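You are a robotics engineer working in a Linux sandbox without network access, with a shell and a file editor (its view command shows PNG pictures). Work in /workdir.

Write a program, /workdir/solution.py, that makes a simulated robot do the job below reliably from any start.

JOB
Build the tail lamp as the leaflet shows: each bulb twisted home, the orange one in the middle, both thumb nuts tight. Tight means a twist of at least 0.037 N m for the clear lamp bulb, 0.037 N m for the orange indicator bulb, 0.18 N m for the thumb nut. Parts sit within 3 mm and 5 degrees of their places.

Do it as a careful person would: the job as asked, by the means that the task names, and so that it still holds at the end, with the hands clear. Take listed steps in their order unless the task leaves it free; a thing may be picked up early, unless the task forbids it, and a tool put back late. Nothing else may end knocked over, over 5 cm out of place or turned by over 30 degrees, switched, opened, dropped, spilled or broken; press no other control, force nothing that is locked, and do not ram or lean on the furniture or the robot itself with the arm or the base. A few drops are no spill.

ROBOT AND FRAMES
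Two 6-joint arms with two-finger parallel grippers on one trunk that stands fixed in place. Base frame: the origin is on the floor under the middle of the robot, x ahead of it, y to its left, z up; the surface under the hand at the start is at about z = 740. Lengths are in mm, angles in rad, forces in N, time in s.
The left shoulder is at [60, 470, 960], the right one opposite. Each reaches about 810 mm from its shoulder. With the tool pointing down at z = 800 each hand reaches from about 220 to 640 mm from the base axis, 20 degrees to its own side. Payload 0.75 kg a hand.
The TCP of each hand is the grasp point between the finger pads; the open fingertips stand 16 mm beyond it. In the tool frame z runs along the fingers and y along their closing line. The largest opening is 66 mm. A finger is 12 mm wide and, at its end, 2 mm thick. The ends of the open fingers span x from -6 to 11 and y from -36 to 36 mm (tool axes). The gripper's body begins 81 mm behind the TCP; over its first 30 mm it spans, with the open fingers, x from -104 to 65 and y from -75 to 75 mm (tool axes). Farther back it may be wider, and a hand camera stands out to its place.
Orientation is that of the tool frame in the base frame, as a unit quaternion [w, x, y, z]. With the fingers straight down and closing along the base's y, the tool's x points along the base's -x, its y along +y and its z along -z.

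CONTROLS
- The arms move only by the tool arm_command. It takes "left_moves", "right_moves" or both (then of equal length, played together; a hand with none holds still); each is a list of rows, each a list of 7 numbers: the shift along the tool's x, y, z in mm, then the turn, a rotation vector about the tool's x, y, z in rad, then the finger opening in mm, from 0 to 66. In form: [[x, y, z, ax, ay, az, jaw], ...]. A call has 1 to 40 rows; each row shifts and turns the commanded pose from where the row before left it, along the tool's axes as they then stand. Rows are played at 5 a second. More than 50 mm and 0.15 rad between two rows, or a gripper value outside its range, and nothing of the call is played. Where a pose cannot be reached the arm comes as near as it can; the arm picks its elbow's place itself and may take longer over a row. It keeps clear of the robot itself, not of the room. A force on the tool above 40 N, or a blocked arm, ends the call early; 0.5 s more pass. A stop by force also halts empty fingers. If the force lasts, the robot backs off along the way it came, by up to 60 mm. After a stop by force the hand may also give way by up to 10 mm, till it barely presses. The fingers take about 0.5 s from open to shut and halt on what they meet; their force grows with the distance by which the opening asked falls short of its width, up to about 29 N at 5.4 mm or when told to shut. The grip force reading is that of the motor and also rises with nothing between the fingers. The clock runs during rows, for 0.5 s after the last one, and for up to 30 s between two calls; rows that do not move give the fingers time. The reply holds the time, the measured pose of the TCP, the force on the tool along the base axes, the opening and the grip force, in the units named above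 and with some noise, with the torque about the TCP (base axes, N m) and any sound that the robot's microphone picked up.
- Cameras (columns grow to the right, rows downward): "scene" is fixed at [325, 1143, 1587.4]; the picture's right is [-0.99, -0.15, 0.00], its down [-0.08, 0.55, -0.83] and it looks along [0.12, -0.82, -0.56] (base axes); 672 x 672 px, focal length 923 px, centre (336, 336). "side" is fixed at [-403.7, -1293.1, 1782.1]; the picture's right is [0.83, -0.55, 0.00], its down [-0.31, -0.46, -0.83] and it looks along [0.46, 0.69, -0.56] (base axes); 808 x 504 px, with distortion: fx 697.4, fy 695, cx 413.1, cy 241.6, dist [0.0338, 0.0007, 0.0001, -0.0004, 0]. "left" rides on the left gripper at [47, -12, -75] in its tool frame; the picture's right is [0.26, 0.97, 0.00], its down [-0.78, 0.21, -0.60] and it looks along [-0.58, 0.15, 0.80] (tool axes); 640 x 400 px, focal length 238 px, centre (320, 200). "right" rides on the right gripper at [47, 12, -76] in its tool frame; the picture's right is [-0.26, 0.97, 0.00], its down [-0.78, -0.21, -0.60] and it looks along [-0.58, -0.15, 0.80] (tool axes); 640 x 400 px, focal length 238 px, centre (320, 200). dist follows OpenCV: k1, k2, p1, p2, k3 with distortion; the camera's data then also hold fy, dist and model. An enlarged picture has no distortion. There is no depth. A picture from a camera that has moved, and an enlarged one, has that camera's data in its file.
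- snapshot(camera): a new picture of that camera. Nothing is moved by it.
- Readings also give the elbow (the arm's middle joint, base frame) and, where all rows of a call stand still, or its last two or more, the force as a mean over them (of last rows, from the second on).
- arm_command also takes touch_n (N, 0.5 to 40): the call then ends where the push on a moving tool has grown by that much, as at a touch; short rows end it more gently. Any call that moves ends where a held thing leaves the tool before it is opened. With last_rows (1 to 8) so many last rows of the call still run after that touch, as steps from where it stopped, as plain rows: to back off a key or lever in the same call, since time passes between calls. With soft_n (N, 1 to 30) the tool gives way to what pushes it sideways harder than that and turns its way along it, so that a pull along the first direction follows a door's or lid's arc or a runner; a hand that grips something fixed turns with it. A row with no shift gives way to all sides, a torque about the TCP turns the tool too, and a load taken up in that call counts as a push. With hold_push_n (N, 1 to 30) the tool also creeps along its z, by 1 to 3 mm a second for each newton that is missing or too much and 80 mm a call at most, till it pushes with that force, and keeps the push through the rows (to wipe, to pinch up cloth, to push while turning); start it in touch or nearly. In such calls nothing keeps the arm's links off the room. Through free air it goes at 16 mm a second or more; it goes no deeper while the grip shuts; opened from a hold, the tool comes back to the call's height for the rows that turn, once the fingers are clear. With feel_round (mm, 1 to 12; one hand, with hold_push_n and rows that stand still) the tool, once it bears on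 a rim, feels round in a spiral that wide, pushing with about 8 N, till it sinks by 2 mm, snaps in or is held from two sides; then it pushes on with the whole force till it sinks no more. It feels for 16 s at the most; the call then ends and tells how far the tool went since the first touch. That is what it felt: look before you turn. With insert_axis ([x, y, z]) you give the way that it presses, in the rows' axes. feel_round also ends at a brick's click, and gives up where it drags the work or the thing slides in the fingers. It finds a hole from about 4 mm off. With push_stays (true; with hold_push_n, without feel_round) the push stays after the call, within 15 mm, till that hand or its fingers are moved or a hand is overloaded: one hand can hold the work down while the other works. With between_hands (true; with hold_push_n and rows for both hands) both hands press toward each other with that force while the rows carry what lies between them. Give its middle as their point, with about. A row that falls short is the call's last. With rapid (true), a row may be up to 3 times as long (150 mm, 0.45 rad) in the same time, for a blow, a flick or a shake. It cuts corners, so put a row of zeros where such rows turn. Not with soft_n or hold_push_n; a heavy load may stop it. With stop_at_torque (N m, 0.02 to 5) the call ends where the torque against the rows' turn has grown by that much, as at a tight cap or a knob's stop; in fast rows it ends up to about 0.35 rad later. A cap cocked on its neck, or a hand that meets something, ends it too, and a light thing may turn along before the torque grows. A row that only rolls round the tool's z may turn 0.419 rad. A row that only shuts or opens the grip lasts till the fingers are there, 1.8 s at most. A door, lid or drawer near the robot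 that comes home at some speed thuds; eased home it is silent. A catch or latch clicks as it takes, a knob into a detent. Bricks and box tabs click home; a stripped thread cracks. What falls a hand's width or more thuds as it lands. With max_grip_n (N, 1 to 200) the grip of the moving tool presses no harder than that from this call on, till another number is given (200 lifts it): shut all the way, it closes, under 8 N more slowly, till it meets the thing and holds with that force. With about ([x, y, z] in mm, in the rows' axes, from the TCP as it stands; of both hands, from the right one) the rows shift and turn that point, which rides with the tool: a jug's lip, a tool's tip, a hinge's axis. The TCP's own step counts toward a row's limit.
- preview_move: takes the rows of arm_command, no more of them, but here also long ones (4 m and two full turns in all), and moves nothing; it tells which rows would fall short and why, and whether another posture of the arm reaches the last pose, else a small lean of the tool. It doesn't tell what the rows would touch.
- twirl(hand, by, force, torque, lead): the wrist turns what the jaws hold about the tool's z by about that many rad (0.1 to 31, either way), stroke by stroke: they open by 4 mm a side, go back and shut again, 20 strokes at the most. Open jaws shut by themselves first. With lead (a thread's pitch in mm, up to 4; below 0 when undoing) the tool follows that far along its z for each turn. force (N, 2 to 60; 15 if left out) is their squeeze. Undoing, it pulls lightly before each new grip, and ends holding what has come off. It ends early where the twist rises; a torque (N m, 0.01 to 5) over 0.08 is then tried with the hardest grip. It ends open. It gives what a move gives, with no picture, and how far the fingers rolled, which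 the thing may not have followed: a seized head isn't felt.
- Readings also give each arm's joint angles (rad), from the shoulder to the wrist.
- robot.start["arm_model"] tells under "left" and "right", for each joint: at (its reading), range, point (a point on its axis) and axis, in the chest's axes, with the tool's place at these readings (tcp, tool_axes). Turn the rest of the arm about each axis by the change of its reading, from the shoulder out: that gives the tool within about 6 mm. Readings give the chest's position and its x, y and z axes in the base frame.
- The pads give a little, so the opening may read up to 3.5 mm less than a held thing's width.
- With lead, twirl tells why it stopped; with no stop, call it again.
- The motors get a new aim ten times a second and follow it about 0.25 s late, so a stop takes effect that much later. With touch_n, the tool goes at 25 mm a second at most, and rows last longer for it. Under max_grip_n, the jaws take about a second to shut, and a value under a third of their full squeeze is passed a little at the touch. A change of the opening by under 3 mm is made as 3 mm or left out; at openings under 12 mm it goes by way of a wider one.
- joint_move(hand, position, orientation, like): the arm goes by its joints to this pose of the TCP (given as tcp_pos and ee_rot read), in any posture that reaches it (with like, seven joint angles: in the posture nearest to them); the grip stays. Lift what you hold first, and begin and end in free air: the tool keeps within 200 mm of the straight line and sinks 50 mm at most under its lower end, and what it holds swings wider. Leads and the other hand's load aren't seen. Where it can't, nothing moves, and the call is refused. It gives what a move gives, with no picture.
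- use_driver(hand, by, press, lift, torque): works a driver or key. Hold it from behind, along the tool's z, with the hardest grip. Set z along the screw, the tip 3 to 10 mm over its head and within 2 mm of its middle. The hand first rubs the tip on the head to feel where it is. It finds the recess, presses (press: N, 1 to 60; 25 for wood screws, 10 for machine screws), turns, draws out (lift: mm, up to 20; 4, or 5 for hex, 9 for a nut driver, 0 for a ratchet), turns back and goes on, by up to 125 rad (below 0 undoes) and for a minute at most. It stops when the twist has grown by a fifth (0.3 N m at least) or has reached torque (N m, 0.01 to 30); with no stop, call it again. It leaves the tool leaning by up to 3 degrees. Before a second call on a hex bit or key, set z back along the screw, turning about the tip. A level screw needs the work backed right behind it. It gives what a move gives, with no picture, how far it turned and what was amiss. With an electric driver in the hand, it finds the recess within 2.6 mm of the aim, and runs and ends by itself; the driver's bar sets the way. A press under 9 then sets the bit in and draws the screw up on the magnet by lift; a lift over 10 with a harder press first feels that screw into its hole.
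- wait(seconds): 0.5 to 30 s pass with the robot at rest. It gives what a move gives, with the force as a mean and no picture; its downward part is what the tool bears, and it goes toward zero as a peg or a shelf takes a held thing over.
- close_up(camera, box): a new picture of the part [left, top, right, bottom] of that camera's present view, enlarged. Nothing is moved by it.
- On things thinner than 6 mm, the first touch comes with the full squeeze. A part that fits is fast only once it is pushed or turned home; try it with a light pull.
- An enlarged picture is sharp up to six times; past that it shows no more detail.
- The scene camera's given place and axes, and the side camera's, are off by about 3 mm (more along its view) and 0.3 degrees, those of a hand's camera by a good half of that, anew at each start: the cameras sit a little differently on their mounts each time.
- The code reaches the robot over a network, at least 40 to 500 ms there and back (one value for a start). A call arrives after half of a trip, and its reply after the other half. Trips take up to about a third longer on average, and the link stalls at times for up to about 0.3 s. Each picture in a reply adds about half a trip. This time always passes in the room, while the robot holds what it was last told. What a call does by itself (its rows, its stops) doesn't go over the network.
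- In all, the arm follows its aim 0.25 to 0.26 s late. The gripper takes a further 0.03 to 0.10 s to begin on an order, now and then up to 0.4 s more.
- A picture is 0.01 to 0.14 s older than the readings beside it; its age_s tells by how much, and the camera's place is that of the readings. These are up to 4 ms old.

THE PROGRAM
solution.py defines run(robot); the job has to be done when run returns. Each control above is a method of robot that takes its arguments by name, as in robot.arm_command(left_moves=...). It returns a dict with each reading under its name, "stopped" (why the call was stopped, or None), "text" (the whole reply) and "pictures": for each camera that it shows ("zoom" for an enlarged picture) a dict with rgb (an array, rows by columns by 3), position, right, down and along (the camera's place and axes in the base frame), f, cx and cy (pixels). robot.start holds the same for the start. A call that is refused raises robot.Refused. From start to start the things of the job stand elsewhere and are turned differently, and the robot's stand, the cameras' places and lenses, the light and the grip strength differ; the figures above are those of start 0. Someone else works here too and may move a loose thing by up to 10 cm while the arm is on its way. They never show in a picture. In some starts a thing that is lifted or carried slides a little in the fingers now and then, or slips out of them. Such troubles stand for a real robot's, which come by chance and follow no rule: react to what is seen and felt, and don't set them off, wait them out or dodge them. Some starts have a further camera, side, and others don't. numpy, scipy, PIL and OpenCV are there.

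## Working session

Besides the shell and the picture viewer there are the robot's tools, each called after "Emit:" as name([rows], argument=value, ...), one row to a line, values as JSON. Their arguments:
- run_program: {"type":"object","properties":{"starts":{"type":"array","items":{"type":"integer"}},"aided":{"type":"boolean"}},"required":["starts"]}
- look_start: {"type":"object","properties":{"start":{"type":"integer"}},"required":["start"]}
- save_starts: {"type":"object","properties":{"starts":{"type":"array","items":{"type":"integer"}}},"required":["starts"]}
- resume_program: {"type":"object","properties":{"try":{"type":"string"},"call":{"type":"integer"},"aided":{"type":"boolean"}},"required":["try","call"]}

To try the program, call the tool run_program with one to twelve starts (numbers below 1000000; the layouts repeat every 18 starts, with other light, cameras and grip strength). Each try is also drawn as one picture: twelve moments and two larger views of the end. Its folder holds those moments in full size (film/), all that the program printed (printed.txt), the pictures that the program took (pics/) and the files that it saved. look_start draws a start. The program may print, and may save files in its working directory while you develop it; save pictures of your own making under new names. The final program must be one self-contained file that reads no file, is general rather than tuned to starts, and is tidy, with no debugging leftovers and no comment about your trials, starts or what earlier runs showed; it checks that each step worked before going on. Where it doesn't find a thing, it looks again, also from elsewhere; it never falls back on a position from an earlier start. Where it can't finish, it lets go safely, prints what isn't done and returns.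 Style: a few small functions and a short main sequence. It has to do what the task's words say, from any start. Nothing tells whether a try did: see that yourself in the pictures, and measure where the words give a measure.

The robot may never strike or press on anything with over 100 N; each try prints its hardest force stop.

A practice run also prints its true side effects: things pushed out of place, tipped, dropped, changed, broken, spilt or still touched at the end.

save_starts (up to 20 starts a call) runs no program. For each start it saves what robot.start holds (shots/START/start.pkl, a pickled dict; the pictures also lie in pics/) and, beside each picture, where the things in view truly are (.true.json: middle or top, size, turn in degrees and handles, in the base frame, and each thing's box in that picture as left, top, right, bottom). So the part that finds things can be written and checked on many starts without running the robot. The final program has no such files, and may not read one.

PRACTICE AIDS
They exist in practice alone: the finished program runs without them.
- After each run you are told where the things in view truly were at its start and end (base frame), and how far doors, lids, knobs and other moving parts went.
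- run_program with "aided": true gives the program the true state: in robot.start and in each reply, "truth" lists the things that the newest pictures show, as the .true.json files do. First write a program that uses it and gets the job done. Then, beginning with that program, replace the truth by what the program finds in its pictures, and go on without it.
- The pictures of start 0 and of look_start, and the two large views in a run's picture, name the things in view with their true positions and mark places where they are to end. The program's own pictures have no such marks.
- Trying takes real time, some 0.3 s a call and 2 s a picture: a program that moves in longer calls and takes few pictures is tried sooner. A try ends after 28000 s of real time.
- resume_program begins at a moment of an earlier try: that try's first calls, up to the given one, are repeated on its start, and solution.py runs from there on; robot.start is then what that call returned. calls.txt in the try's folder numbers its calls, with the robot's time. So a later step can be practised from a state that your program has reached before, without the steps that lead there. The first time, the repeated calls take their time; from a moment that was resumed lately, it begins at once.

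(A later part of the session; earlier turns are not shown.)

```bash
cd /workdir; cat src/a_geom.py src/b_shapes.py src/c_vision.py
```

```text
"""Builds the tail lamp: bulbs, lenses, bezel and thumb nuts, in the leaflet's order.

The hand cameras match known shapes to edges, first to calibrate the arms and then to find each
part and to check each step. A step that goes wrong is tried again after a fresh look.
Poses are 4 x 4 matrices in the base frame; lengths are in mm and angles in rad.
"""
import functools
import itertools

import cv2
import numpy as np
from scipy import fft
from scipy.spatial.transform import Rotation

TABLE = 740.0
X, Y, Z = np.eye(3)
DOWN = np.diag([-1.0, 1.0, -1.0, 1.0])
DEG = np.pi / 180


class Trouble(Exception):
    """A step did not work out; the message says what was seen or felt."""


# ---------------------------------------------------------------- geometry

def unit(v):
    return v / np.maximum(np.linalg.norm(v, axis=-1, keepdims=True), 1e-12)


def pose(rotation, position):
    T = np.eye(4)
    T[:3, :3], T[:3, 3] = rotation, position
    return T


def shift(x, y, z):
    return pose(np.eye(3), (x, y, z))


def turn(vector):
    return pose(cv2.Rodrigues(np.asarray(vector, float))[0], 0)


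def twist(step):
    """The pose that a shift and a rotation vector, six numbers, stand for."""
    return shift(*step[:3]) @ turn(step[3:])


def untwist(T):
    return np.r_[T[:3, 3], Rotation.from_matrix(T[:3, :3]).as_rotvec()]


def inverse(T):
    return pose(T[:3, :3].T, -T[:3, :3].T @ T[:3, 3])


def apply(T, points):
    return np.asarray(points, float) @ T[:3, :3].T + T[:3, 3]


def spread(poses, points):
    """The points, placed at each of many poses."""
    return points @ np.swapaxes(poses[..., :3, :3], -1, -2) + poses[..., None, :3, 3]


def flat(x, y, yaw, height=0.0):
    """The pose of a thing that stands level, at a height above the table."""
    return shift(x, y, TABLE + height) @ turn(Z * yaw)


def yaws(count):
    """So many turns about z, evenly spaced."""
    return np.array([turn(Z * 2 * np.pi * k / count) for k in range(count)])


def about(point, rotation):
    """The same rotation, about a point."""
    return shift(*point) @ rotation @ shift(*-np.asarray(point))


def yaw_of(T):
    return np.arctan2(T[1, 0], T[0, 0])


def tilt_of(T):
    return np.arccos(np.clip(T[..., 2, 2], -1, 1))


def angle_between(a, b):
    return np.arctan2(np.linalg.norm(np.cross(a, b)), np.dot(a, b))


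def swing(a, b):
    """The shortest turn that takes the direction a to the direction b."""
    return turn(unit(np.cross(a, b)) * angle_between(a, b))


def gap(A, B):
    """Level distance between two poses."""
    return np.linalg.norm(A[:2, 3] - B[:2, 3])


# ---------------------------------------------------------------- the parts' shapes

PITCH = 67.8
DECK = 20.0
POCKET_FLOOR = 15.0
STUD_X = 135.0
STUD_TOP = 45.5
BEZEL_TOP = 8.0
LENS_TOP = 44.0
NUT_TOP = 16.0
GLASS_RADIUS = 13.2
BULB_FOOT = 35.0
BULB_LEAN = 80 * DEG


def square(half, x=0.0):
    return np.array([[x - half, -half], [x + half, -half], [x + half, half], [x - half, half]])


def circle(radius, x=0.0, sides=36):
    t = np.arange(sides) * 2 * np.pi / sides
    return np.c_[np.cos(t), np.sin(t)] * radius / np.cos(np.pi / sides) + [x, 0]


def mirrored(quarter):
    """A polygon that is symmetric in x and y, from its corners in the first quarter."""
    q = np.array(quarter, float)
    return np.r_[q, q[::-1] * [-1, 1], -q, q[::-1] * [1, -1]]


def lattice(low, high, step):
    """Points on the surface of a box."""
    lines = [np.linspace(a, b, int(np.ceil((b - a) / step)) + 1) for a, b in zip(low, high)]
    points = np.array(list(itertools.product(*lines)))
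    return points[np.any((points == low) | (points == high), axis=1)]


def rim(polygon, z, facing=0, step=4.0):
    """Edge samples along a level polygon: point, tangent and the normals of the two faces.

    With facing +1 or -1 it is a wall's upper or lower edge, which counts only where it is
    part of the outline; with 0 it is a line that shows from everywhere.
    """
    samples = []
    for a, b in zip(polygon, np.roll(polygon, -1, axis=0)):
        along = unit(np.r_[b - a, 0])
        wall = np.cross(along, Z)
        count = max(1, int(np.linalg.norm(b - a) / step))
        for t in (np.arange(count) + 0.5) / count:
            samples.append([[*(a + t * (b - a)), z], along, wall, facing * Z if facing else -wall / 2])
    return np.array(samples)


def marking(polygon, z, facing, step=4.0):
    """Edge samples along a line on a level face, which show from the side that it faces, but not edge on."""
    return rim(polygon, z, facing, step) * [[1], [1], [0], [1]]


def walls(polygon, low, high):
    return np.r_[rim(polygon, high, 1), rim(polygon, low, -1)]


def stacked(section, profile):
    """The corners of a convex solid whose section has, at each height, the given size."""
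    return np.array([[x, y, z] for z, size in profile for x, y in section(size)])


def silhouette(solids, eye, step):
    """Points along the outline of some convex solids as the eye sees them, and their outward normals."""
    depth = np.linalg.norm(eye)
    axes = swing(Z, -eye / depth + 1e-6)[:3, :3]
    hulls, points, normals = [], [], []
    for solid in solids:
        local = (solid - eye) @ axes
        seen = local[:, :2] * depth / local[:, 2:]
        order = cv2.convexHull(seen.astype(np.float32), returnPoints=False)[:, 0]
        hulls.append(np.c_[solid, seen][np.r_[order, order[0]]])
    for hull in hulls:
        length = np.r_[0, np.cumsum(np.linalg.norm(np.diff(hull[:, 3:], axis=0), axis=1))]
        behind, ahead = (np.stack([np.interp(np.arange(0, length[-1] - step, step) + d, length, c) for c in hull.T], 1)
                         for d in (0, step / 2))
        point, shows = (behind + ahead) / 2, np.ones(len(ahead), bool)
        for other in (other[:, 3:] for other in hulls if other is not hull):
            inward = np.diff(other, axis=0) @ [[0, 1], [-1, 0]]
            shows &= np.any(point[:, 3:] @ inward.T < np.sum(other[1:] * inward, 1), axis=1)
        points.append(point[shows, :3])
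        normals.append(unit(np.cross((ahead - behind)[shows, :3], points[-1] - eye)))
    return points, normals


class Shape:
    """The edges by which a part is seen: fixed lines, and the outline of convex solids."""

    def __init__(self, lines=(), solids=(), step=1.5, dark=False):
        self.lines = np.concatenate([np.empty((0, 4, 3)), *lines])
        self.solids, self.step, self.dark = solids, step, dark
        self.corners = np.concatenate([self.lines[:, 0], *solids])

    def lowest(self, T):
        return apply(T, self.corners)[:, 2].min()

    def outline(self, eye):
        """The edge points that show from the eye, and their outward normals."""
        point, along, face_a, face_b = self.lines.transpose(1, 0, 2)
        ray, grazing = unit(eye - point), np.where(face_a.any(1), 0, 0.15)
        shows = (np.sum(face_a * ray, 1) > 0) != (np.sum(face_b * ray, 1) > grazing)
        normal = unit(np.cross(along, ray))
        normal *= np.sign(np.sum(normal * (face_a + face_b), 1))[:, None]
        points, normals = silhouette(self.solids, eye, self.step)
        return np.concatenate([point[shows], *points]), np.concatenate([normal[shows], *normals])


HOUSING_PLAN = mirrored([[151, 21.1], [102, 38.1]])
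BEZEL_PLAN = mirrored([[151, 21.1], [126.3, 21.1], [101.7, 38.1]])
POCKETS = [square(32.3, k * PITCH)[::-1] for k in (-1, 0, 1)]
WINDOWS = [square(29.4, k * PITCH)[::-1] for k in (-1, 0, 1)]
EYELETS = [circle(4.7, k * STUD_X, 12)[::-1] for k in (-1, 1)]
RINGS = [edge + 5.05 * k for k in range(4) for edge in (3.1, 6.2)]
GLASS = [(GLASS_RADIUS * np.sin(a), GLASS_RADIUS * np.cos(a)) for a in np.arange(-20, 91, 10) * DEG]
STEM = np.array([apply(T, [[1, 0, z], Z, X + Y / 5, X - Y / 5]) for T in yaws(16) for z in np.arange(-14, -2, 1.5)])

HOUSING = Shape([walls(HOUSING_PLAN, 0, DECK), *(walls(p, POCKET_FLOOR, DECK) for p in POCKETS)], dark=True)
BEZEL = Shape([np.r_[rim(p, BEZEL_TOP), rim(p, 0, -1)] for p in [BEZEL_PLAN, *WINDOWS, *EYELETS]])
BLOCK = Shape([rim(mirrored([[80, 24]]), 17), *(rim(circle(8.75, k * 55, 12), 17) for k in (-1, 0, 1))])
NUT = Shape([marking(circle(4.2, sides=18), NUT_TOP, 1), *(marking(circle(r, sides=18), 0, -1) for r in (4.6, 8.5))],
            [stacked(circle, [(5, 13.7), (NUT_TOP, 13.7)]), stacked(circle, [(0, 8.5), (6, 8.5)])])
STUD = Shape([rim(circle(2.5, sides=12), STUD_TOP)], [stacked(circle, [(30, 4), (44, 4), (STUD_TOP, 2.5)])], 1)
LAMP = Shape([rim(HOUSING_PLAN, 0, -1), rim(BEZEL_PLAN, 30, 1)], dark=True)
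LENS = Shape([marking(square(25.6), LENS_TOP, 1, 3), marking(square(26.6), 0, -1, 3),
              *(marking(circle(r, sides=int(1.5 * r) + 4), 44.4, 1, 9) for r in RINGS)],
             [stacked(square, [(0, 31.6), (4.5, 31.6)]), stacked(square, [(0, 28.6), (41, 27.8), (LENS_TOP, 25.6)])], 2)
BULB = Shape([STEM, rim(circle(7.5, sides=16), -16)],
             [stacked(circle, [(-BULB_FOOT, 5.5), (-33, 7.6), (-12, 7.6)]), stacked(circle, [(-14.5, 7.6), *GLASS])])

PAD = shift(2, 0, 8)  # the middle of the finger pads in the tool frame
LYING = shift(0, 0, GLASS_RADIUS) @ turn(Y * BULB_LEAN)


def grips(places, leans=(-52, -44, -36, -27, -18, -9, 0, 9, 18, 27, 35, 41)):
    """Tool poses with the pads at each place, closing along its y and leaning about it."""
    return np.array([place @ turn(Y * lean * DEG) @ DOWN @ inverse(PAD) for place in places for lean in leans])


def grips_all_round(height, upturned):
    """Grips from above and from the sides at one height of a part, and from below at another."""
    return grips([shift(0, 0, upturned if k == 2 else height) @ turn(Y * k * np.pi / 2) for k in range(4)])


def tilted(shape, *tilts):
    """Poses in which a shape touches the table, tilted by so many degrees."""
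    turns = [turn(Y * tilt * DEG) for tilt in tilts]
    return [shift(0, 0, -shape.lowest(T)) @ T for T in turns]


class Kind:
    """What a sort of part looks like, how much room it takes and how it can be held.

    Its clearest edges lie at the height `level`, it looks the same from `folds` sides, and a
    match that scores over `sure` is taken to be it. It can be put down in any of its `rests`, of
    which the first is the usual one. A fall may turn it about its own axes by up to `tumble`.
    """

    def __init__(self, shape, boxes, level, folds, sure, holds=DOWN, width=0.0, squeeze=200,
                 rests=(np.eye(4),), tumble=(0, 0, 0)):
        self.shape, self.level, self.folds, self.sure = shape, level, folds, sure
        self.holds, self.width, self.squeeze = inverse(rests[0]) @ holds, width, squeeze
        self.rests, self.tumble = rests, np.array(tumble)
        self.boxes = [lattice(low, high, 25) for low, high in boxes]
        self.points = np.concatenate(self.boxes)
        self.middle, self.size = self.points.mean(0), np.ptp(self.points, axis=0)
        self.radius = np.linalg.norm(apply(rests[0], self.points)[:, :2], axis=1).max()
        self.zoom = np.clip(60 / self.radius, 1, 2)
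        self.sides = yaws(folds) if folds > 1 else yaws(32)[[0, 1, -1, 2, -2]]
        count = max(int(1.4 * self.radius), 80)
        self.postures = yaws(count)[:count // folds + 1] @ rests[0]
        self.fallen_postures = np.concatenate([self.postures, *(yaws(48) @ T for T in rests[2:])])


HOUSING_BOXES = [((-115, -38, 0), (115, 38, DECK)), ((-168, -28, 0), (151, 28, DECK)),
                 *(((x - 4, -4, 0), (x + 4, 4, STUD_TOP)) for x in (-STUD_X, STUD_X))]
CROSS_BARS = [S @ turn(Z * np.pi / 2) @ shift(0, PITCH / 2, 11.5) @ F for S in yaws(2) for F in yaws(2)]
ASKEW = [side @ turn(Z * skew * DEG) for side in yaws(2) for skew in (-60, -42, -21, 21, 42, 60)]

HOUSINGS = Kind(HOUSING, HOUSING_BOXES, 18, 2, 0.35)
LAMPS = Kind(LAMP, HOUSING_BOXES, 30, 2, 0.2)
BLOCKS = Kind(BLOCK, [((-80, -24, 0), (80, 24, 17))], 17, 2, 0.4)
BEZELS = Kind(BEZEL, [((-115, -38, 0), (115, 38, BEZEL_TOP)), ((-151, -21, 0), (151, 21, BEZEL_TOP))], 6, 2, 0.22,
              grips(CROSS_BARS), 8.8, tumble=(1.7, 0.35, 0))
LENSES = Kind(LENS, [((-32, -32, 0), (32, 32, 5)), ((-28, -28, 0), (28, 28, LENS_TOP))], 42, 4, 0.17,
              grips_all_round(28, 16), 56.5, 20, tilted(LENS, 0, 30, 100), (3, 3, 0))
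NUTS = Kind(NUT, [((-13, -13, 0), (13, 13, NUT_TOP))], NUT_TOP, 24, 0.5,
            grips_all_round(12, 4), 27.5, 20, tilted(NUT, 0, 25, 97), (0, 4.5, 0))
BULBS = Kind(BULB, [((-13, -13, -13), (13, 13, 13)), ((-8, -8, -BULB_FOOT), (8, 8, 0))], 11, 1, 0.17,
             shift(0, 0, GLASS_RADIUS + 1) @ np.r_[grips(yaws(2)), grips(ASKEW, (-12, 12))], 26.0, 15,
             [LYING], (0, 2.5, 0))


class Part:
    """A part, where it was last seen, and its home in the housing's frame, whose x points away from the plug."""

    def __init__(self, name, kind, colour=None, home=None):
        self.name = f"{colour} {name}" if colour else name
        self.kind, self.colour, self.home = kind, colour, home
        self.pose, self.lifted, self.seated, self.turned = None, False, False, 0.0


def kit():
    """The parts, those that are easiest to tell from the others first."""
    places = (-PITCH, 0, PITCH)
    return [Part("housing", HOUSINGS), Part("bezel", BEZELS, home=shift(0, 0, 22)), Part("bulb block", BLOCKS),
            *(Part("nut", NUTS, home=shift(x, 0, 30.5)) for x in (-STUD_X, STUD_X)),
            *(Part("lens", LENSES, colour, shift(x, 0, 16)) for x, colour in zip(places, ("red", "orange", "clear"))),
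            *(Part("bulb", BULBS, colour, shift(x, 0, 40)) for x, colour in zip(places, ("clear", "orange", "clear")))]


# ---------------------------------------------------------------- pictures

# How far a guessed pose may be off: along x, y and z, and about them.
STILL = (1, 1, 0.3, 0.003, 0.003, 0.005)
LEVEL = (3, 3, 0.3, 0.003, 0.003, 0.1)
UPRIGHT = (3, 3, 2, 0.003, 0.003, 0.1)
HELD = (2, 0.3, 2, 0.05, 0.15, 0.03)
SLID = (4, 1, 4, 0.15, 0.15, 0.1)
NEAR = (4, 4, 4, 0.1, 0.1, 0.05)
FREE = (10, 10, 10, 0.3, 0.3, 0.3)
LOOSE = (20, 20, 20, 0.1, 0.1, 0.1)

CONVINCING = 0.42  # the share of a part's outline that has to show for it to count as seen


def sample(image, uv):
    uv = (uv if uv.ndim == 3 else uv[:, None]).astype(np.float32)
    if not uv.size:
        return np.zeros(uv.shape[:2] + image.shape[2:], np.float32)
    return cv2.remap(image, uv[..., 0], uv[..., 1], cv2.INTER_LINEAR, borderMode=cv2.BORDER_CONSTANT)


def stated_camera(picture):
    axes = np.stack([picture["right"], picture["down"], picture["along"]], 1)
    return pose(Rotation.from_matrix(axes).as_matrix(), picture["position"])


class View:
    """A picture with the pose of its camera and a mask of the pixels that can be used."""

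    def __init__(self, picture, camera):
        self.camera, self.rgb, self.f = camera, picture["rgb"], picture["f"]
        self.centre = np.array([picture["cx"], picture["cy"]]) - 0.5
        self.free = np.zeros(self.rgb.shape[:2], np.uint8)
        self.free[3:-3, 3:-3] = 1

    @property
    @functools.lru_cache(maxsize=4)
    def image(self):
        """The smoothed picture, in units of its own grain."""
        image = cv2.GaussianBlur(self.rgb.astype(np.float32), (0, 0), 1.0)
        steps = np.diff(image[::4], axis=1)[image[::4, 1:, 1] > 60]
        return image / (0.15 + float(np.median(np.sqrt(np.mean(steps ** 2, -1)))) if len(steps) else 1.0)

    def project(self, points):
        local = apply(inverse(self.camera), points)
        return local[..., :2] / np.maximum(local[..., 2:], 1.0) * self.f + self.centre

    def hide(self, points, margin=3):
        """Masks the picture of a convex thing."""
        hull = cv2.convexHull(np.clip(self.project(points), -2e4, 2e4).astype(np.int32))
        cv2.fillConvexPoly(self.free, hull, 0)
        cv2.polylines(self.free, [hull], True, 0, 2 * margin + 1)

    def colours(self, points):
        """The colours of those of the points that are in view."""
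        uv = self.project(points)
        return sample(self.rgb, uv)[sample(self.free, uv) > 0].astype(float)

    def laid_flat(self, origin, shape):
        """The picture laid on to a level grid of 1 mm cells, and a weight for how squarely it shows each cell."""
        to_camera = (inverse(self.camera) @ shift(*origin))[:3, [1, 0, 3]]
        to_picture = np.c_[np.eye(3, 2) * self.f, [*self.centre, 1]] @ to_camera
        flags = cv2.INTER_LINEAR | cv2.WARP_INVERSE_MAP
        image, free = (cv2.warpPerspective(layer, to_picture, shape[::-1], flags=flags)
                       for layer in (self.image, self.free))
        i, j = np.indices(shape, np.float32, sparse=True)
        x, y, z = map(float, self.camera[:3, 3] - origin)
        ahead = to_camera[2, 0] * j + to_camera[2, 2] > -to_camera[2, 1] * i
        return image, ahead * cv2.erode(free, None) * (z ** 2 / ((i - x) ** 2 + (j - y) ** 2 + z ** 2)) ** 2


def sharp_rise(view, dark, uv, across, soft):
    """How steeply the picture changes at some places, beyond what shading that is `soft` pixels wide explains."""
    def slope(width):
        half = (across * width / 2)[:, None]
        step = sample(view.image, uv + half) - sample(view.image, uv - half)
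        return (step.mean(2) if dark else np.sqrt(np.mean(step ** 2, 2))) / width
    return slope(1) - np.maximum(slope(soft[:, None]), 0)


def seek_edges(view, shape, T, reach):
    """Looks for an edge within reach (mm) of each point of the shape's outline at the pose T.

    Gives the edges' offsets in pixels, the change of these with a twist of T, the range
    that was searched in pixels, and how clear each edge is, from 0 to 1.
    """
    to_camera = inverse(view.camera) @ T
    point, normal = shape.outline(inverse(to_camera)[:3, 3])
    local = apply(to_camera, point)
    depth = np.maximum(local[:, 2], 1.0)
    across = unit((normal @ to_camera[:3, :3].T)[:, :2])
    span = np.maximum(reach * view.f / depth, 1.5)
    offsets = np.linspace(-1, 1, 41) * span[:, None]
    uv = view.project(apply(T, point))[:, None] + offsets[..., None] * across[:, None]
    seen = (sample(view.free, uv).min(1) > 0) & (depth > 20)
    rise = sharp_rise(view, shape.dark, uv, across, np.maximum(5 * view.f / depth, 10))
    before, at, after = rise[:, :-2], rise[:, 1:-1], rise[:, 2:]
    merit = np.sqrt(np.maximum(at, 0)) * (at >= before) * (at > after) * (1 - 0.5 * np.linspace(-1, 1, 39) ** 2)
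    best = np.arange(len(point)), merit.argmax(1)
    bend = np.minimum((before - 2 * at + after)[best], -1e-6)
    offset = offsets[:, 1:-1][best] + np.clip((before - after)[best] / bend / 2, -1, 1) * span / 20
    clear = np.clip((at[best] - 1.5) / 2.5, 0, 1) * (merit[best] > 0)
    pull = np.c_[across, -np.sum(across * local[:, :2], 1) / depth] * (view.f / depth)[:, None] @ to_camera[:3, :3]
    return offset[seen], np.c_[pull, np.cross(point, pull)][seen], span[seen], clear[seen]


class Fit:
    """A shape's pose, moved from a guess on to the edges in some views.

    `slack` holds how far the guess may be off, along and about each axis of the frame. The fit's
    `support` is the number of outline points that lie on an edge, and its `quality` their share.
    """

    def __init__(self, shape, views, guess, slack=LEVEL, reach=4, frame=np.eye(4)):
        axes = np.kron(np.eye(2), (inverse(frame) @ guess)[:3, :3])
        self.pose, prior = guess, axes.T @ np.diag(np.array(slack, float) ** -2) @ axes
        for reach in [r for r in (8, 6, 4, 3, 2, 1.2, 0.8) if r <= reach]:
            found = [seek_edges(view, shape, self.pose, reach) for view in views]
            offset, change, span, clear = map(np.concatenate, zip(*found))
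            strayed, step = untwist(inverse(guess) @ self.pose), np.zeros(6)
            for width in (1, 0.6, 0.35, 0.25):
                miss = (offset - change @ step) / span
                weight = clear / (1 + (miss / width) ** 2) ** 2 * (2 / span) ** 2
                self.information = change.T @ (change * weight[:, None])
                step = np.linalg.solve(self.information + prior, change.T @ (weight * offset) - prior @ strayed)
            self.pose = self.pose @ twist(step)
        self.count, self.support = len(miss), np.sum(clear * (np.abs(miss) < 0.5))
        self.quality = self.support / (self.count + 5)


def best_fit(shape, views, guesses, *options):
    """The fit from the first guess, unless that from another is clearly better."""
    fits = [Fit(shape, views, T, *options) for T in guesses]
    return max(fits, key=lambda fit: fit.quality + 0.05 * (fit is fits[0]))


def edges_in(image):
    """The sharp edges in a picture, as complex numbers whose angle is twice the edge's and whose size is below 1."""
    total, power = 0, 27
    for layer in cv2.split(image):
        slope = (cv2.Sobel(layer, -1, 0, 1) + 1j * cv2.Sobel(layer, -1, 1, 0)) / 4
        shading = np.hypot(cv2.blur(slope.real, (7, 7)), cv2.blur(slope.imag, (7, 7)))
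        edge = (slope * np.maximum(1 - shading / (np.abs(slope) + 1e-6), 0)) ** 2
        total, power = total + edge, power + np.abs(edge)
    return total / power


def correlate(spectrum, cells, normals):
    """How well an outline agrees with some edges, given by their spectrum, when it is shifted to each cell."""
    template = np.zeros_like(spectrum)
    np.add.at(template, tuple((np.round(cells).astype(int) % spectrum.shape).T), (unit(normals) @ (1, 1j)) ** 2)
    return fft.ifft2(spectrum * np.conj(fft.fft2(template))).real


class Plan:
    """The edges in some views, laid on to a level grid of 1 mm cells at a height above the table."""

    def __init__(self, views, low, high, height):
        self.low = np.array(low, float)
        shape = [fft.next_fast_len(int(n)) for n in np.subtract(high, low)]
        total, seen = np.zeros(shape, np.complex64), np.zeros(shape, np.float32)
        for view in views:
            image, weight = view.laid_flat((*low, TABLE + height), shape)
            left, top, width, length = cv2.boundingRect(np.uint8(weight > 0.02 * weight.max()))
            if width:
                shown = np.s_[top:top + length, left:left + width]
                total[shown] += weight[shown] * edges_in(image[shown])
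                seen[shown] += weight[shown]
        self.edges = total / (seen + 1e-3)

    def search(self, shape, postures, count):
        """The best matches of a shape that lies in one of some postures, as (score, pose)."""
        spectrum, matches = fft.fft2(self.edges), []
        best, which = np.zeros(spectrum.shape, np.float32), np.zeros(spectrum.shape, np.int16)
        for k, T in enumerate(postures):
            point, normal = shape.outline(apply(inverse(T), Z * 1e5))
            score = correlate(spectrum, apply(T, point)[:, :2], normal @ T[:2, :3].T) / len(point)
            which[score > best] = k
            best = np.maximum(best, score)
        for _ in range(count):
            i, j = np.unravel_index(best.argmax(), best.shape)
            matches.append((float(best[i, j]), flat(*(self.low + (i, j)), 0) @ postures[which[i, j]]))
            cv2.circle(best, (int(j), int(i)), 15, -1, -1)
        return matches


def nearest_views(views, point, count=3):
    def remoteness(view):
        return np.linalg.norm((view.camera[:3, 3] - point) * (1, 1, 0.5)) + 1e4 * (not len(view.colours([point])))
    return sorted(views, key=remoteness)[:count]


def candidates(kind, views, low, high, count, slack=LEVEL, reach=4, fallen=False):
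    """Places within a box on the table where a kind of part may lie, as (score, fit), the likeliest first."""
    postures = kind.fallen_postures if fallen else kind.postures
    matches = Plan(views, low, high, kind.level).search(kind.shape, postures, count)
    fits = [Fit(kind.shape, nearest_views(views, T[:3, 3]), T, slack, reach) for _, T in matches]
    return sorted(((score * fit.quality, fit) for (score, _), fit in zip(matches, fits)), key=lambda found: -found[0])


def track(kind, views, T, slack=LEVEL):
    """A fit of a long part that lies about as it did at T."""
    near = Plan(views, T[:2, 3] - 240, T[:2, 3] + 240, kind.level)
    matches = near.search(kind.shape, [turn(Z * (yaw_of(T) + k * DEG)) for k in range(-10, 11, 2)], 3)
    return best_fit(kind.shape, views, [T] + [match for _, match in matches], slack, 8)


class Sketch:
    """The edges in a view that known parts do not explain, at quarter size, and the cells where some places show."""

    def __init__(self, view, places, known):
        free = view.free.copy()
        for part in known:
            points = apply(part.pose, part.kind.shape.outline(apply(inverse(part.pose), view.camera[:3, 3]))[0])
            for u, v in np.clip(view.project(points), -99, 9999).astype(int):
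                cv2.circle(free, (u, v), 4, 0, -1)
        edges = edges_in(cv2.pyrDown(view.image)) * cv2.erode(free, None)[::2, ::2]
        self.view, self.spectrum = view, fft.fft2(cv2.pyrDown(edges.real) + 1j * cv2.pyrDown(edges.imag))
        cells = np.round(view.project(places).T[::-1] / 4).astype(int)
        self.cells = np.ravel_multi_index(cells, self.spectrum.shape, "clip")

    def scores(self, kind, T):
        """How well a part, turned as at T, agrees with the edges when its middle is at each of the places."""
        to_camera = inverse(self.view.camera) @ T
        point, normal = kind.shape.outline(inverse(to_camera)[:3, 3])
        uv = self.view.project(apply(T, point)) - self.view.project(apply(T, kind.middle))
        agreement = correlate(self.spectrum, uv[:, ::-1] / 4, normal @ to_camera[[1, 0], :3].T)
        return agreement.take(self.cells) / len(uv) ** 0.5


def tumbled_fits(kind, sketches, places, guesses, chance):
    """Fits of a part that lies as guessed, or any way up with its middle at one of some places."""
    def placed(T):
        score = sum(sketch.scores(kind, T) for sketch in sketches)
        return score.max(), shift(*places[score.argmax()] - apply(T, kind.middle)) @ T

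    def best(poses, count):
        return [T for _, T in sorted(map(placed, poses), key=lambda found: -found[0])[:count]]

    nudge = 8 / np.sqrt(kind.size @ kind.size - kind.size ** 2) * (1, 1, kind.tumble[0] > 0)
    poses = [shift(*chance.choice(places)) @ turn(Z * chance.uniform(0, 2 * np.pi))
             @ turn(kind.tumble * chance.uniform(-X, 1) * chance.random()) for _ in range(1500)]
    for count, tries in ((300, 0), (100, 3), (40, 6), (20, 8)):
        poses = [best([T, *(T @ about(kind.middle, turn(chance.normal(0, nudge))) for _ in range(tries))], 1)[0]
                 for T in best(poses, count)]
    return [Fit(kind.shape, [sketch.view for sketch in sketches], T, FREE) for T in guesses + poses]


def colour_of(view, point):
    """The name of the colour that shows round a point."""
    colours = view.colours(point + np.c_[circle(8, sides=12), np.zeros(12)])
    red, green, blue = np.median(colours, 0) if len(colours) else (0, 0, 0)
    if red - blue < 0.3 * red:
        return "clear"
    return "red" if green - blue < 0.25 * (red - blue) else "orange" if red else "unseen"
```

```bash
cd /workdir; cat src/d_arm.py src/e_plan.py
```

```text
# ---------------------------------------------------------------- the arms

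UPPER_ARM, FOREARM, HAND = 305.85, 300.0, 199.8
REACH = 602.5  # from the shoulder to the wrist, with the elbow still a little bent
OPEN = 66.0

# From the shoulder to the TCP: the part of a twist that each link moves along, its nominal
# length, the joint that turns it, and how far the real arm may differ.
LINKS = [(0, 0, None, 8), (1, 0, None, 8), (2, 0, None, 5), (3, 0, None, .005), (4, 0, None, .005),
         (5, 0, 0, .03), (0, 0, None, 1.5), (4, 0, 1, .01), (2, UPPER_ARM, None, 1.5),
         (3, 0, None, .002), (5, 0, None, .002), (4, 0, 2, .01), (2, FOREARM, None, 1.5),
         (1, 0, None, 1), (5, 0, 3, .07), (0, 0, None, .5), (4, 0, 4, .05), (1, 0, None, .5),
         (3, 0, None, .002), (5, 0, 5, .07), (2, HAND, None, .2)]
DOUBT = np.r_[[link[3] for link in LINKS], 1.5, 1.5, 2.5, .003, .003, .003]
JOINT_LINKS = [i for i, link in enumerate(LINKS) if link[2] is not None]
JOINT_LOW = np.array([-2.6, -1.5, 0.22, -2.0, 0.25, -2.9])
JOINT_HIGH = np.array([2.6, 1.39, 2.8, 2.0, 2.1, 2.9])
FRICTION_LAG = np.array([.006, .014, .007, .0025, .002, .007])
FEELING = np.r_[np.zeros((4, 2)), circle(1.3, sides=7)]  # side steps for a part that stalls on its way down


def chain(shoulder, joints, errors):
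    """The TCP's pose, and the pose of each link on the way to it."""
    T, links = shift(*shoulder), []
    for (part, length, joint, _), error in zip(LINKS, errors):
        amount = length + error + (0 if joint is None else joints[joint])
        T = T @ (shift(*np.eye(3)[part] * amount) if part < 3 else turn(np.eye(3)[part - 3] * amount))
        links.append(T)
    return T, links


def link_twists(links, T):
    """How the pose T, in its own axes, moves with each link."""
    local = inverse(T) @ np.array(links)
    part = np.array([link[0] for link in LINKS])
    axis = local[np.arange(len(links)), :3, part % 3]
    turning = (part >= 3)[:, None]
    return np.c_[np.where(turning, np.cross(local[:, :3, 3], axis), axis), axis * turning].T


def damped_solve(J, miss, weights, damping):
    J = J * np.array(weights)[:, None]
    return np.linalg.solve(J.T @ J + damping ** 2 * np.eye(J.shape[1]), J.T @ (miss * weights))


def nominal_joints(shoulder, T):
    """Joint angles for one pose or many, elbow up; a pose that is too far gives a straight elbow."""
    wrist = T[..., :3, 3] - HAND * T[..., :3, 2] - shoulder
    far = np.clip(np.linalg.norm(wrist, axis=-1), 20, UPPER_ARM + FOREARM - 0.01)
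    upper = (np.arccos(unit(wrist)[..., 2])
             - np.arccos((UPPER_ARM ** 2 + far ** 2 - FOREARM ** 2) / (2 * UPPER_ARM * far)))
    elbow = np.arccos((far ** 2 - UPPER_ARM ** 2 - FOREARM ** 2) / (2 * UPPER_ARM * FOREARM))
    level, pitch = unit(wrist * (1, 1, 0)), (upper + elbow)[..., None]
    side, ahead = np.cross(Z, level), level * np.sin(pitch) + Z * np.cos(pitch)
    M = np.stack([np.cross(side, ahead), side, ahead], -2) @ T[..., :3, :3]
    return np.stack([np.arctan2(wrist[..., 1], wrist[..., 0]), upper, elbow, np.arctan2(M[..., 1, 2], M[..., 0, 2]),
                     np.arccos(np.clip(M[..., 2, 2], -1, 1)), np.arctan2(M[..., 2, 1], -M[..., 2, 0])], -1)


def finger(jaw, side):
    """Points along the edges of one finger, in the tool frame."""
    sections = ((-4, 9, 16, 2), (-7, 12, 8, 5), (-11, 15, -2, 10), (-15, 18, -13, 15), (-19, 21, -25, 21),
                (-25, 27, -40, 27), (-29, 27, -55, 27))
    return np.array([[x, side * (jaw / 2 + y), z] for *xs, z, thick in sections for x in xs for y in (0, thick)])


GRIPPER_BODY = np.r_[lattice((-21, -76, -98), (21, 76, -70), 28), lattice((-119, -24, -135), (-85, 24, -92), 48),
                     lattice((-85, -24, -135), (-25, 24, -100), 48), lattice((42, -24, -92), (63, 24, -68), 24),
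                     lattice((-28, -28, -215), (28, 28, -150), 65)]
JAW_ROOM = lattice((-16, -55, -54), (22, 55, -13), 42)  # what the robot keeps clear of its stand, at any opening


def fell_short(reply):
    """Tells whether a call ended at a row that was out of reach, which leaves the commanded pose there."""
    return "out of reach" in reply["text"]


class Arm:
    """One arm. Its methods take and give true poses; `errors` links them to the readings."""

    def __init__(self, robot, side):
        self.robot, self.side = robot, side
        self.outward = 1 if side == "left" else -1
        self.shoulder = np.add(robot.start["chest position"], robot.start["arm_model"][side]["point"][1])
        self.errors = np.zeros(len(DOUBT))
        self.jaw, self.load, self.in_hand = OPEN, None, np.eye(4)
        self.lag = self.trail = np.zeros(6)
        self.dead_ends = []  # poses that the hand could not get to
        self.note(robot.start, halted=True)
        self.mount = inverse(self.reading) @ stated_camera(robot.start["pictures"][side])

    def note(self, reply, halted):
        """Takes in new readings, and keeps track of how far friction holds each joint back."""
        w, x, y, z = reply[self.side + "_ee_rot"]
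        self.reading = pose(Rotation.from_quat([x, y, z, w]).as_matrix(), reply[self.side + "_tcp_pos"])
        self.width, self.reply = reply[self.side + "_width"], reply
        self.push, self.torque = reply[self.side + "_force"][2], reply[self.side + "_moment"][2]
        if self.load:
            self.load.pose = self.tcp @ self.in_hand
        if halted:
            self.aim = self.reading
        trail = nominal_joints(self.shoulder, self.aim) - nominal_joints(self.shoulder, self.reading)
        self.lag, self.trail = np.clip(self.lag + trail - self.trail, -FRICTION_LAG, FRICTION_LAG), trail
        if fell_short(reply):
            self.aim, self.trail = self.nominal(nominal_joints(self.shoulder, self.reading) + self.lag), self.lag

    def nominal(self, joints):
        """The pose that is read, or commanded, at some joint angles."""
        return chain(self.shoulder, joints, 0 * self.errors)[0]

    @property
    def tcp(self):
        return chain(self.shoulder, nominal_joints(self.shoulder, self.reading), self.errors)[0]

    @property
    def eye(self):
        """The hand camera's true pose in the tool frame."""
        return self.mount @ twist(self.errors[-6:])

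    def as_read(self, T):
        """The reading at which the TCP is truly at T."""
        joints = self.joints(T)
        for _ in range(3):
            there, links = chain(self.shoulder, joints, self.errors)
            joints = joints + damped_solve(link_twists(links, there)[:, JOINT_LINKS], untwist(inverse(there) @ T),
                                           [1, 1, 1, 100, 100, 100], 12)
        return self.nominal(joints)

    def joints(self, poses):
        """Nearly the joint readings at true poses."""
        return nominal_joints(self.shoulder + self.errors[:3], poses) - self.errors[JOINT_LINKS]

    def strain(self, poses):
        """A cost that grows toward the joints' limits and is infinite beyond them."""
        joints = self.joints(poses)
        room = np.minimum(joints - JOINT_LOW, JOINT_HIGH - joints)
        return np.where(room > 0, 3 * np.exp(-np.abs(room) / 0.2), np.inf).sum(-1)

    def bulk(self, jaw=None, loaded=True):
        """Points on the gripper and on what it holds, in the tool frame."""
        jaw = max(self.jaw, self.width) if jaw is None else jaw
        load = [apply(self.in_hand, self.load.kind.points)] if self.load and loaded else []
        return np.concatenate([finger(jaw, -1), finger(jaw, 1), GRIPPER_BODY, *load])

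    def rows_to(self, aim, step):
        """Rows that take the commanded pose straight to a new one, which is drawn in if it is too far out."""
        wrist = apply(aim, -HAND * Z) - self.shoulder
        too_far = np.hypot(*wrist[:2]) - np.sqrt(max(REACH ** 2 - wrist[2] ** 2, 0))
        aim = shift(*-unit(wrist[:2]) * max(too_far, 0), 0) @ aim
        move, self.aim = untwist(inverse(self.aim) @ aim), aim
        count = int(max(np.linalg.norm(move[:3]) / step, np.linalg.norm(move[3:]) / 0.14)) + 1
        move /= count
        return [[*map(float, move[:3] @ turn(move[3:] * i)[:3, :3]), *map(float, move[3:]), float(self.jaw)]
                for i in range(count)]

    def take(self, part, in_hand):
        self.load, self.in_hand, part.lifted = part, in_hand, True

    def unload(self):
        part, self.load, self.in_hand = self.load, None, np.eye(4)
        return part

    def miss(self, T):
        """The shift and turn that take the load, or else the TCP, to where it is with the tool at T."""
        now, wanted = self.tcp @ self.in_hand, T @ self.in_hand
        return np.r_[wanted[:3, 3] - now[:3, 3], untwist(wanted @ inverse(now))[3:]]

    def corrected_aim(self, miss, fine=1.0):
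        """The commanded pose that makes up for a miss. Shifts under `fine` go to the wrist, which sticks least."""
        now, links = chain(self.shoulder, nominal_joints(self.shoulder, self.reading), self.errors)
        J = link_twists(links, shift(*(now @ self.in_hand)[:3, 3]))[:, JOINT_LINKS]
        step = damped_solve(J, miss, [1, 1, 1, 100, 100, 100], 20)
        step[:3] *= np.abs(step[:3]) * np.linalg.norm(J[:3, :3], axis=0) > fine
        step[3:] = damped_solve(J[:, 3:], miss - J[:, :3] @ step[:3], [1, 1, 0.2, 20, 20, 60], 5)
        way = np.clip(step / 0.003, -1, 1)
        take_up = np.maximum((0.7 * FRICTION_LAG * way - self.lag) * np.sign(way), 0) * way
        change = 0.85 * step + take_up - 0.5 * self.lag * (step == 0)
        return self.nominal(nominal_joints(self.shoulder, self.aim) + change)

    def look(self, at=None, zoom=1.0):
        """A view from the hand camera, enlarged round a point, with the fingers masked."""
        if zoom == 1:
            picture = self.robot.snapshot(camera=self.side)["pictures"][self.side]
        else:
            whole = View(self.robot.start["pictures"][self.side], self.tcp @ self.eye)
            picture = enlarged(self.robot, self.side, whole, at, zoom)
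        self.reading = stated_camera(picture) @ inverse(self.mount)
        view = View(picture, self.tcp @ self.eye)
        for side in (-1, 1):
            view.hide(apply(self.tcp, finger(self.width, side)), int(4 * zoom))
        return view


def enlarged(robot, camera, whole, at, zoom):
    size = np.array(whole.free.shape[::-1])
    half = size / zoom / 2
    middle = np.clip(whole.project(at), half, size - half)
    box = [int(round(v)) for v in (*(middle - half), *(middle + half))]
    return robot.close_up(camera=camera, box=box)["pictures"]["zoom"]


def drive(arm, aims, step=25.0, rest=2, **options):
    """Takes an arm through commanded poses as far as it can go; it is trouble if it is stopped or loses its load."""
    rows = [row for aim in aims for row in arm.rows_to(aim, step)] + [[0, 0, 0, 0, 0, 0, float(arm.jaw)]] * rest
    for first in range(0, len(rows), 40):
        reply = arm.robot.arm_command(**{arm.side + "_moves": rows[first:first + 40]}, **options)
        arm.note(reply, halted=reply["stopped"])
        if arm.load and (arm.width < arm.load.kind.width / 3 or "left the tool" in str(reply["stopped"])):
            raise Trouble(f"the {arm.unload().name} slipped out of the fingers")
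        if reply["stopped"]:
            raise Trouble(reply["stopped"])
        if fell_short(reply):
            break


def set_jaw(arm, jaw, **options):
    arm.jaw = jaw
    drive(arm, [], **options)


def glide(arm, T):
    """Moves straight to a nearby pose, first taking up the slack that friction leaves in each joint."""
    now, aim, goal = (nominal_joints(arm.shoulder, P) for P in (arm.reading, arm.aim, arm.as_read(T)))
    way = np.clip((goal - now) / 0.01, -1, 1)
    taut = aim + 0.8 * FRICTION_LAG * way - arm.lag * np.abs(way)
    drive(arm, [arm.nominal(taut), arm.nominal(taut + goal - now)], 10)


def rise(arm, height):
    glide(arm, shift(0, 0, height) @ arm.tcp)


def relax(arm):
    """Aims the joints where they are, so that the hand does not creep on."""
    drive(arm, [arm.nominal(nominal_joints(arm.shoulder, arm.aim) - arm.lag)], rest=0)


def settle(arm, T, across=1.0, height=1.5):
    """Corrects what friction and sag leave, until the hand is this near the pose T."""
    for _ in range(20):
        miss = arm.miss(T)
        errors = [np.hypot(*miss[:2]) / across, miss[2] / height, np.hypot(*miss[3:5]) / 0.025, miss[5] * 60 / across]
        if np.abs(errors).max() < 1 or arm.push > 22:
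            break
        drive(arm, [arm.corrected_aim(np.clip(miss, -6, 6))])
    if np.abs(errors).max() > 3:
        arm.dead_ends.append(T)
        raise Trouble(f"the {arm.side} hand stays {np.linalg.norm(miss[:3]):.0f} mm off its aim")


def descend(arm, T, across=1.0, up=Z):
    """Lines the hand up over the pose T and takes it straight down there."""
    over = shift(*up / up[2] * max(-arm.miss(T)[2], 0)) @ T
    glide(arm, over)
    settle(arm, over, 2, 9)
    glide(arm, shift(*2 * up) @ T)
    settle(arm, T, across)


def lower(arm, T):
    """Goes down toward the pose T in small steps, feeling about where it stalls. Tells how far above T it ends."""
    above, stalls = -arm.miss(T)[2], 0
    while above > 0.5 and stalls < (len(FEELING) if above > 2.5 else 4) and arm.push < 22:
        miss = arm.miss(shift(*FEELING[stalls], 0) @ T)
        drive(arm, [arm.corrected_aim(np.maximum(miss, [-9, -9, -3 if arm.push < 8 else -0.5, -1, -1, -1]))])
        now = -arm.miss(T)[2]
        above, stalls = min(now, above), stalls + 1 if now > above - 0.7 else 0
    return above


def shove(arm, T, ways):
    """Edges the hand by its wrist to the pose T or past it; along each of the ways it ends as far on as it has been."""
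    for _ in range(10):
        drive(arm, [arm.corrected_aim(np.clip(arm.miss(T), -2, 2), fine=np.inf)])
        short = ways @ arm.miss(T)[:3]
        if short.max() < 0.4:
            break
        T = shift(*np.maximum(-short, 0) @ ways) @ T


# ---------------------------------------------------------------- the bench and the ways across it

CELL = 2.0
MAP_LOW, MAP_CELLS = np.array([-200.0, -900.0]), np.array([600, 900])
STAND_FRONT, STAND_TOP = 175.0, 833.0


class Heights:
    """The height of the robot's stand, the table and the parts on it, each part widened by a margin."""

    def __init__(self, parts, margin):
        self.map = np.full(MAP_CELLS, TABLE, np.float32)
        solids = [apply(part.pose, box) for part in parts for box in part.kind.boxes]
        for solid in sorted(solids, key=lambda points: points[:, 2].max()):
            cells = np.round((solid[:, :2] - MAP_LOW) / CELL).astype(np.int32)
            cv2.fillConvexPoly(self.map, cv2.convexHull(cells[:, ::-1].copy()), solid[:, 2].max())
        size = 2 * round(margin / CELL) + 1
        self.map = cv2.dilate(self.map, cv2.getStructuringElement(cv2.MORPH_ELLIPSE, (size, size)))
        self.map[:int((STAND_FRONT + 5 - MAP_LOW[0]) / CELL)] = STAND_TOP

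    def at(self, points):
        cells = np.clip((points[..., :2] - MAP_LOW) / CELL + 0.5, 0, MAP_CELLS - 1).astype(int)
        return self.map[cells[..., 0], cells[..., 1]]

    def headroom(self, poses, points):
        """How far the points, placed at each pose, could sink before one of them touches."""
        placed = spread(poses, points)
        return (placed[..., 2] - self.at(placed)).min(-1)


class Bench:
    """The arms, the parts, the housing's first site, and from where to where ahead the bench is known to be free."""

    def __init__(self, robot):
        self.robot, self.arms, self.parts = robot, [Arm(robot, "left"), Arm(robot, "right")], kit()
        self.housing, self.heading, self.busy = self.parts[0], Y, set(self.arms)
        self.site, self.front, self.back = None, 400.0, 570.0
        self.chance, self.variety = np.random.default_rng(0), 0

    def all(self, kind):
        return [part for part in self.parts if part.kind is kind]

    def known(self):
        return [part for part in self.parts if part.pose is not None]

    def missing(self):
        return [part for part in self.parts if part.pose is None and not part.seated]

    def heights(self, margin, without=None):
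        ignored = [without, *(arm.load for arm in self.arms)]
        return Heights([part for part in self.known() if part not in ignored], margin)

    def move_lamp(self, T):
        """Notes the housing's pose, whichever end of it T has first, and with it those of the parts in it."""
        self.housing.pose = T if T[:3, 0] @ self.heading > 0 else T @ turn(Z * np.pi)
        for part in self.parts:
            if part.seated:
                part.pose = self.housing.pose @ part.home

    def nearest_arm(self, point):
        return min(self.arms, key=lambda arm: np.linalg.norm(point - arm.shoulder))

    def other(self, arm):
        return self.arms[1 - self.arms.index(arm)]


def route(arm, goal):
    """Poses from the hand to a goal: turning as the joints would, along a straight line where that can be done."""
    start, end = (nominal_joints(arm.shoulder, T) for T in (arm.reading, arm.as_read(goal)))
    count = int(np.max(np.abs(end - start) * [2.4, 2, 1.5, 1.2, 1.2, 1]) / 0.12) + 2
    curved = np.array([chain(arm.shoulder, q, arm.errors)[0] for q in np.linspace(start, end, count)])
    straight = curved.copy()
    straight[:, :3, 3] = np.linspace(curved[0, :3, 3], curved[-1, :3, 3], count)
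    return straight if np.isfinite(arm.strain(straight[1:-1])).all() else curved


def lift(bench, arm, poses, headroom=20.0):
    """How far each tool pose has to be raised to leave that headroom over all that is near."""
    heights = bench.heights(20)
    if not arm.load:
        heights.map = np.maximum(heights.map, TABLE + LENS_TOP)
    room = np.minimum(heights.headroom(poses, arm.bulk()), Heights([], 0).headroom(poses, JAW_ROOM))
    return np.maximum(headroom - room, 0)


def travel(bench, arm, goal, headroom=20.0):
    """Takes the hand up, over whatever is in its way, and down to a goal or as near as leaves that headroom."""
    path, spare = route(arm, goal), 12 + (arm.load.kind.radius / 15 if arm.load else 0)
    need = lift(bench, arm, path, headroom + spare)
    need = np.minimum(np.maximum.accumulate(need), np.maximum.accumulate(need[::-1])[::-1])
    apart = np.abs(np.subtract.outer(*[np.arange(len(need))] * 2))
    end = shift(0, 0, max(need[-1] - spare, 0)) @ path[-1]
    path[:, 2, 3] += np.max(need - 8 * np.maximum(apart - 2, 0), axis=1)
    bench.busy.add(arm)
    if path[0, 2, 3] > arm.tcp[2, 3] + 8:
        drive(arm, [arm.as_read(path[0])])
    drive(arm, map(arm.as_read, [*path, end]), 25 if arm.load else 45)
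    if np.linalg.norm(arm.miss(end)[:3]) > 40:
        raise Trouble(f"the {arm.side} hand cannot get to {np.round(end[:3, 3])}")


def park(bench, arm):
    """Takes the hand up and out to its own side, clear of the work."""
    if arm in bench.busy:
        travel(bench, arm, flat(330, arm.outward * 600, arm.outward * 0.4, 260) @ DOWN, 40)
        bench.busy.remove(arm)


def withdraw(bench):
    for arm in bench.arms:
        park(bench, arm)


def take_turn(bench, arm):
    """Gets the other arm out of this one's way."""
    park(bench, bench.other(arm))
    return arm


class Effort:
    """Rates tool poses for an arm: steep leans, joint limits and nearness to things are bad, touching is ruled out.

    Dead ends cost extra and the bench's variety adds some chance, so that a second try differs from the first.
    """

    def __init__(self, bench, without=None, overlap=2.0, margin=2.0):
        self.close, self.near = bench.heights(margin, without), bench.heights(8, without)
        self.bench, self.overlap = bench, overlap

    def __call__(self, arm, poses, jaw):
        upright = -poses[..., 2, 2]
        cost = np.maximum(arm.strain(poses), arm.strain(shift(0, 0, 60) @ poses))
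        cost += 4 * (1 - upright) + 12 * np.maximum(0.62 - upright, 0)
        for T in arm.dead_ends:
            cost += 5 * (np.abs(spread(poses - T, -80 * np.eye(3))).max((-2, -1)) < 15)
        within = np.isfinite(cost)
        poses, bulk = poses[within], arm.bulk(jaw, loaded=False)
        x, _, z = spread(poses, np.r_[GRIPPER_BODY, JAW_ROOM]).T
        to_stand = np.maximum(x - STAND_FRONT, z - STAND_TOP).min(0)
        to_back = (self.bench.back - x + (z - TABLE) / 2).min(0)
        touching = np.min([self.close.headroom(poses, bulk), to_stand - 9, to_back], 0) < -self.overlap
        cost[within] += (np.where(touching, np.inf, 0) + 3 * (self.near.headroom(poses, bulk) < -2)
                         + np.maximum(20 - to_stand, 0) / 4 + np.maximum(40 - to_back, 0) / 20)
        return cost + self.bench.variety * self.bench.chance.random(cost.shape)


def viewpoints(arm, target, distances, slants):
    """Tool poses from which the hand camera has the target in the clear part of its picture."""
    aimed = swing(arm.eye[:3, :3] @ unit(np.array([0, -0.42, 1])), Z) @ shift(*-arm.eye[:3, 3])
    tilts = [side @ turn(Y * slant * DEG) for slant in slants for side in yaws(12 if slant else 1)]
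    return np.concatenate([shift(*target) @ tilt @ yaws(12) @ DOWN @ shift(0, 0, -distance) @ aimed
                           for distance in distances for tilt in tilts])


def behind_stand(eyes, points):
    """Tells for each eye and point whether the robot's stand is between them."""
    (eye_x, _, eye_z), (x, _, z) = ((p - (STAND_FRONT, 0, STAND_TOP)).T for p in (eyes, points))
    return (eye_x < 0)[:, None] & (np.outer(eye_x, z) > np.outer(eye_z, x))


def look_at(bench, arm, points, distance, zoom=1.0, unlike=()):
    """A view of some points from as nearly above as the hand goes, and from another side than some earlier views."""
    target = np.mean(points, 0)
    poses = viewpoints(arm, target, (distance, 1.7 * distance), (0, 15, 30, 45, 60))
    take_turn(bench, arm).jaw = OPEN
    poses[:, 2, 3] += lift(bench, arm, poses)
    rays, local = (poses @ arm.eye)[:, :3, 3] - target, spread(np.linalg.inv(poses @ arm.eye), np.array(points))
    cut_off = np.any(np.abs(local[..., :2] / local[..., 2:] + (0, 0.35)) > (1.3, 0.45), axis=-1).mean(1)
    hidden = behind_stand(rays + target, np.array(points)).mean(1)
    moved = np.abs(arm.joints(poses) - arm.joints(arm.tcp))[:, 3:].sum(1)
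    slant, far = np.arccos(unit(rays)[:, 2].clip(max=1)), np.linalg.norm(rays, axis=1) / distance
    cost = Effort(bench)(arm, poses, OPEN) + 7 * slant + 12 * far + 15 * cut_off + 60 * hidden + moved / 2
    for view in unlike:
        cost += 20 * (unit(rays) @ unit(view.camera[:3, 3] - target) > np.cos(35 * DEG))
    if not np.isfinite(cost.min()):
        raise Trouble(f"no hand camera can be taken near {np.round(target)}")
    travel(bench, arm, poses[cost.argmin()])
    return arm.look(target, zoom)


def opening(kind):
    return min(kind.width + 14, OPEN)


def pick_costs(bench, effort, kind, T):
    """The effort of each arm, hold and side for taking or putting a part at a pose."""
    poses = T @ kind.sides @ kind.holds[:, None]
    askew = np.abs(kind.holds[:, 2, 1:2])
    return np.stack([effort(arm, poses, opening(kind)) + 10 * askew for arm in bench.arms])


def seat_costs(bench, effort, kind, seats):
    """The effort of each arm and hold for putting a part at each of its seats."""
    return np.stack([effort(arm, seats @ kind.holds[:, None], kind.width + 5) for arm in bench.arms])


def free_spots(bench, part, rests):
    """Poses on the table, among the other parts, where a part can be put down in one of some rests."""
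    heights, found = bench.heights(22, part), []
    grid = itertools.product(np.arange(bench.front + 30, bench.back - 20, 35), np.arange(-280, 281, 35))
    places = np.concatenate([flat(x, y, 0) @ yaws(12) for x, y in grid])
    for rest in rests:
        spots = bench.chance.permutation(places) @ rest
        ahead = spread(spots, part.kind.points)[..., 0]
        on_table = (ahead.min(-1) > bench.front) & (ahead.max(-1) < bench.back + 20)
        found.append(spots[on_table & (heights.headroom(spots, part.kind.points) > -6)][:180])
    return np.concatenate(found)


def plan(bench, part, seats):
    """Chooses the arm, the side and the hold to take a part with, if there are any.

    Where no single grip gets it to one of its seats, it also gives a spot to put it down on the way.
    """
    effort, kind, spot = Effort(bench, part), part.kind, None
    here, seated = pick_costs(bench, effort, kind, part.pose), seat_costs(bench, effort, kind, seats).min(-1)
    total = here + seated[..., None]
    if total.min() > 9 and len(spots := free_spots(bench, part, kind.rests[:3 if tilt_of(part.pose) > 0.3 else 1])):
        there = np.array([pick_costs(bench, effort, kind, T).min(-1) for T in spots])
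        remaining = np.array([gap(T, seats[0]) for T in spots])
        way = np.array([gap(part.pose, T) for T in spots]) + remaining - gap(part.pose, seats[0])
        onward = np.minimum((there + seated).min((1, 2)), 30 + remaining / 20 + 10 * tilt_of(spots))
        relay = (here.min(-1) + there).min((1, 2)) + onward + way / 100 + 4
        if relay.min() < total.min():
            spot, total = spots[relay.argmin()], here + there[relay.argmin()][..., None]
    arm, hold, side = np.unravel_index(total.argmin(), total.shape)
    return (bench.arms[arm], kind.sides[side], kind.holds[hold], spot) if np.isfinite(total.min()) else None


PINCHES = grips([shift(x, 0, 4 + abs(tilt) / 4) @ turn(X * tilt * DEG) for x in (0, -5, 5) for tilt in (0, -16, 16)])


def pinches(bench, part):
    """The ways to get the fingers round a part from any side, as (effort, arm, tool pose, opening)."""
    effort, corners = Effort(bench, part, overlap=4, margin=0), apply(part.pose, part.kind.shape.corners)
    for arm, side in itertools.product(bench.arms, yaws(36)):
        low, high = np.percentile(corners @ side[:3, :3], (0, 100), axis=0)
        jaw, poses = high[1] - low[1] + 9, side @ shift(*(low + high) / 2) @ PINCHES
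        costs = effort(arm, poses, jaw) + np.linalg.norm((PINCHES @ PAD)[:, :3, 3], axis=1)
        yield from ((cost, arm, T, jaw) for cost, T in zip(costs, poses) if cost < np.inf and jaw < OPEN)
```

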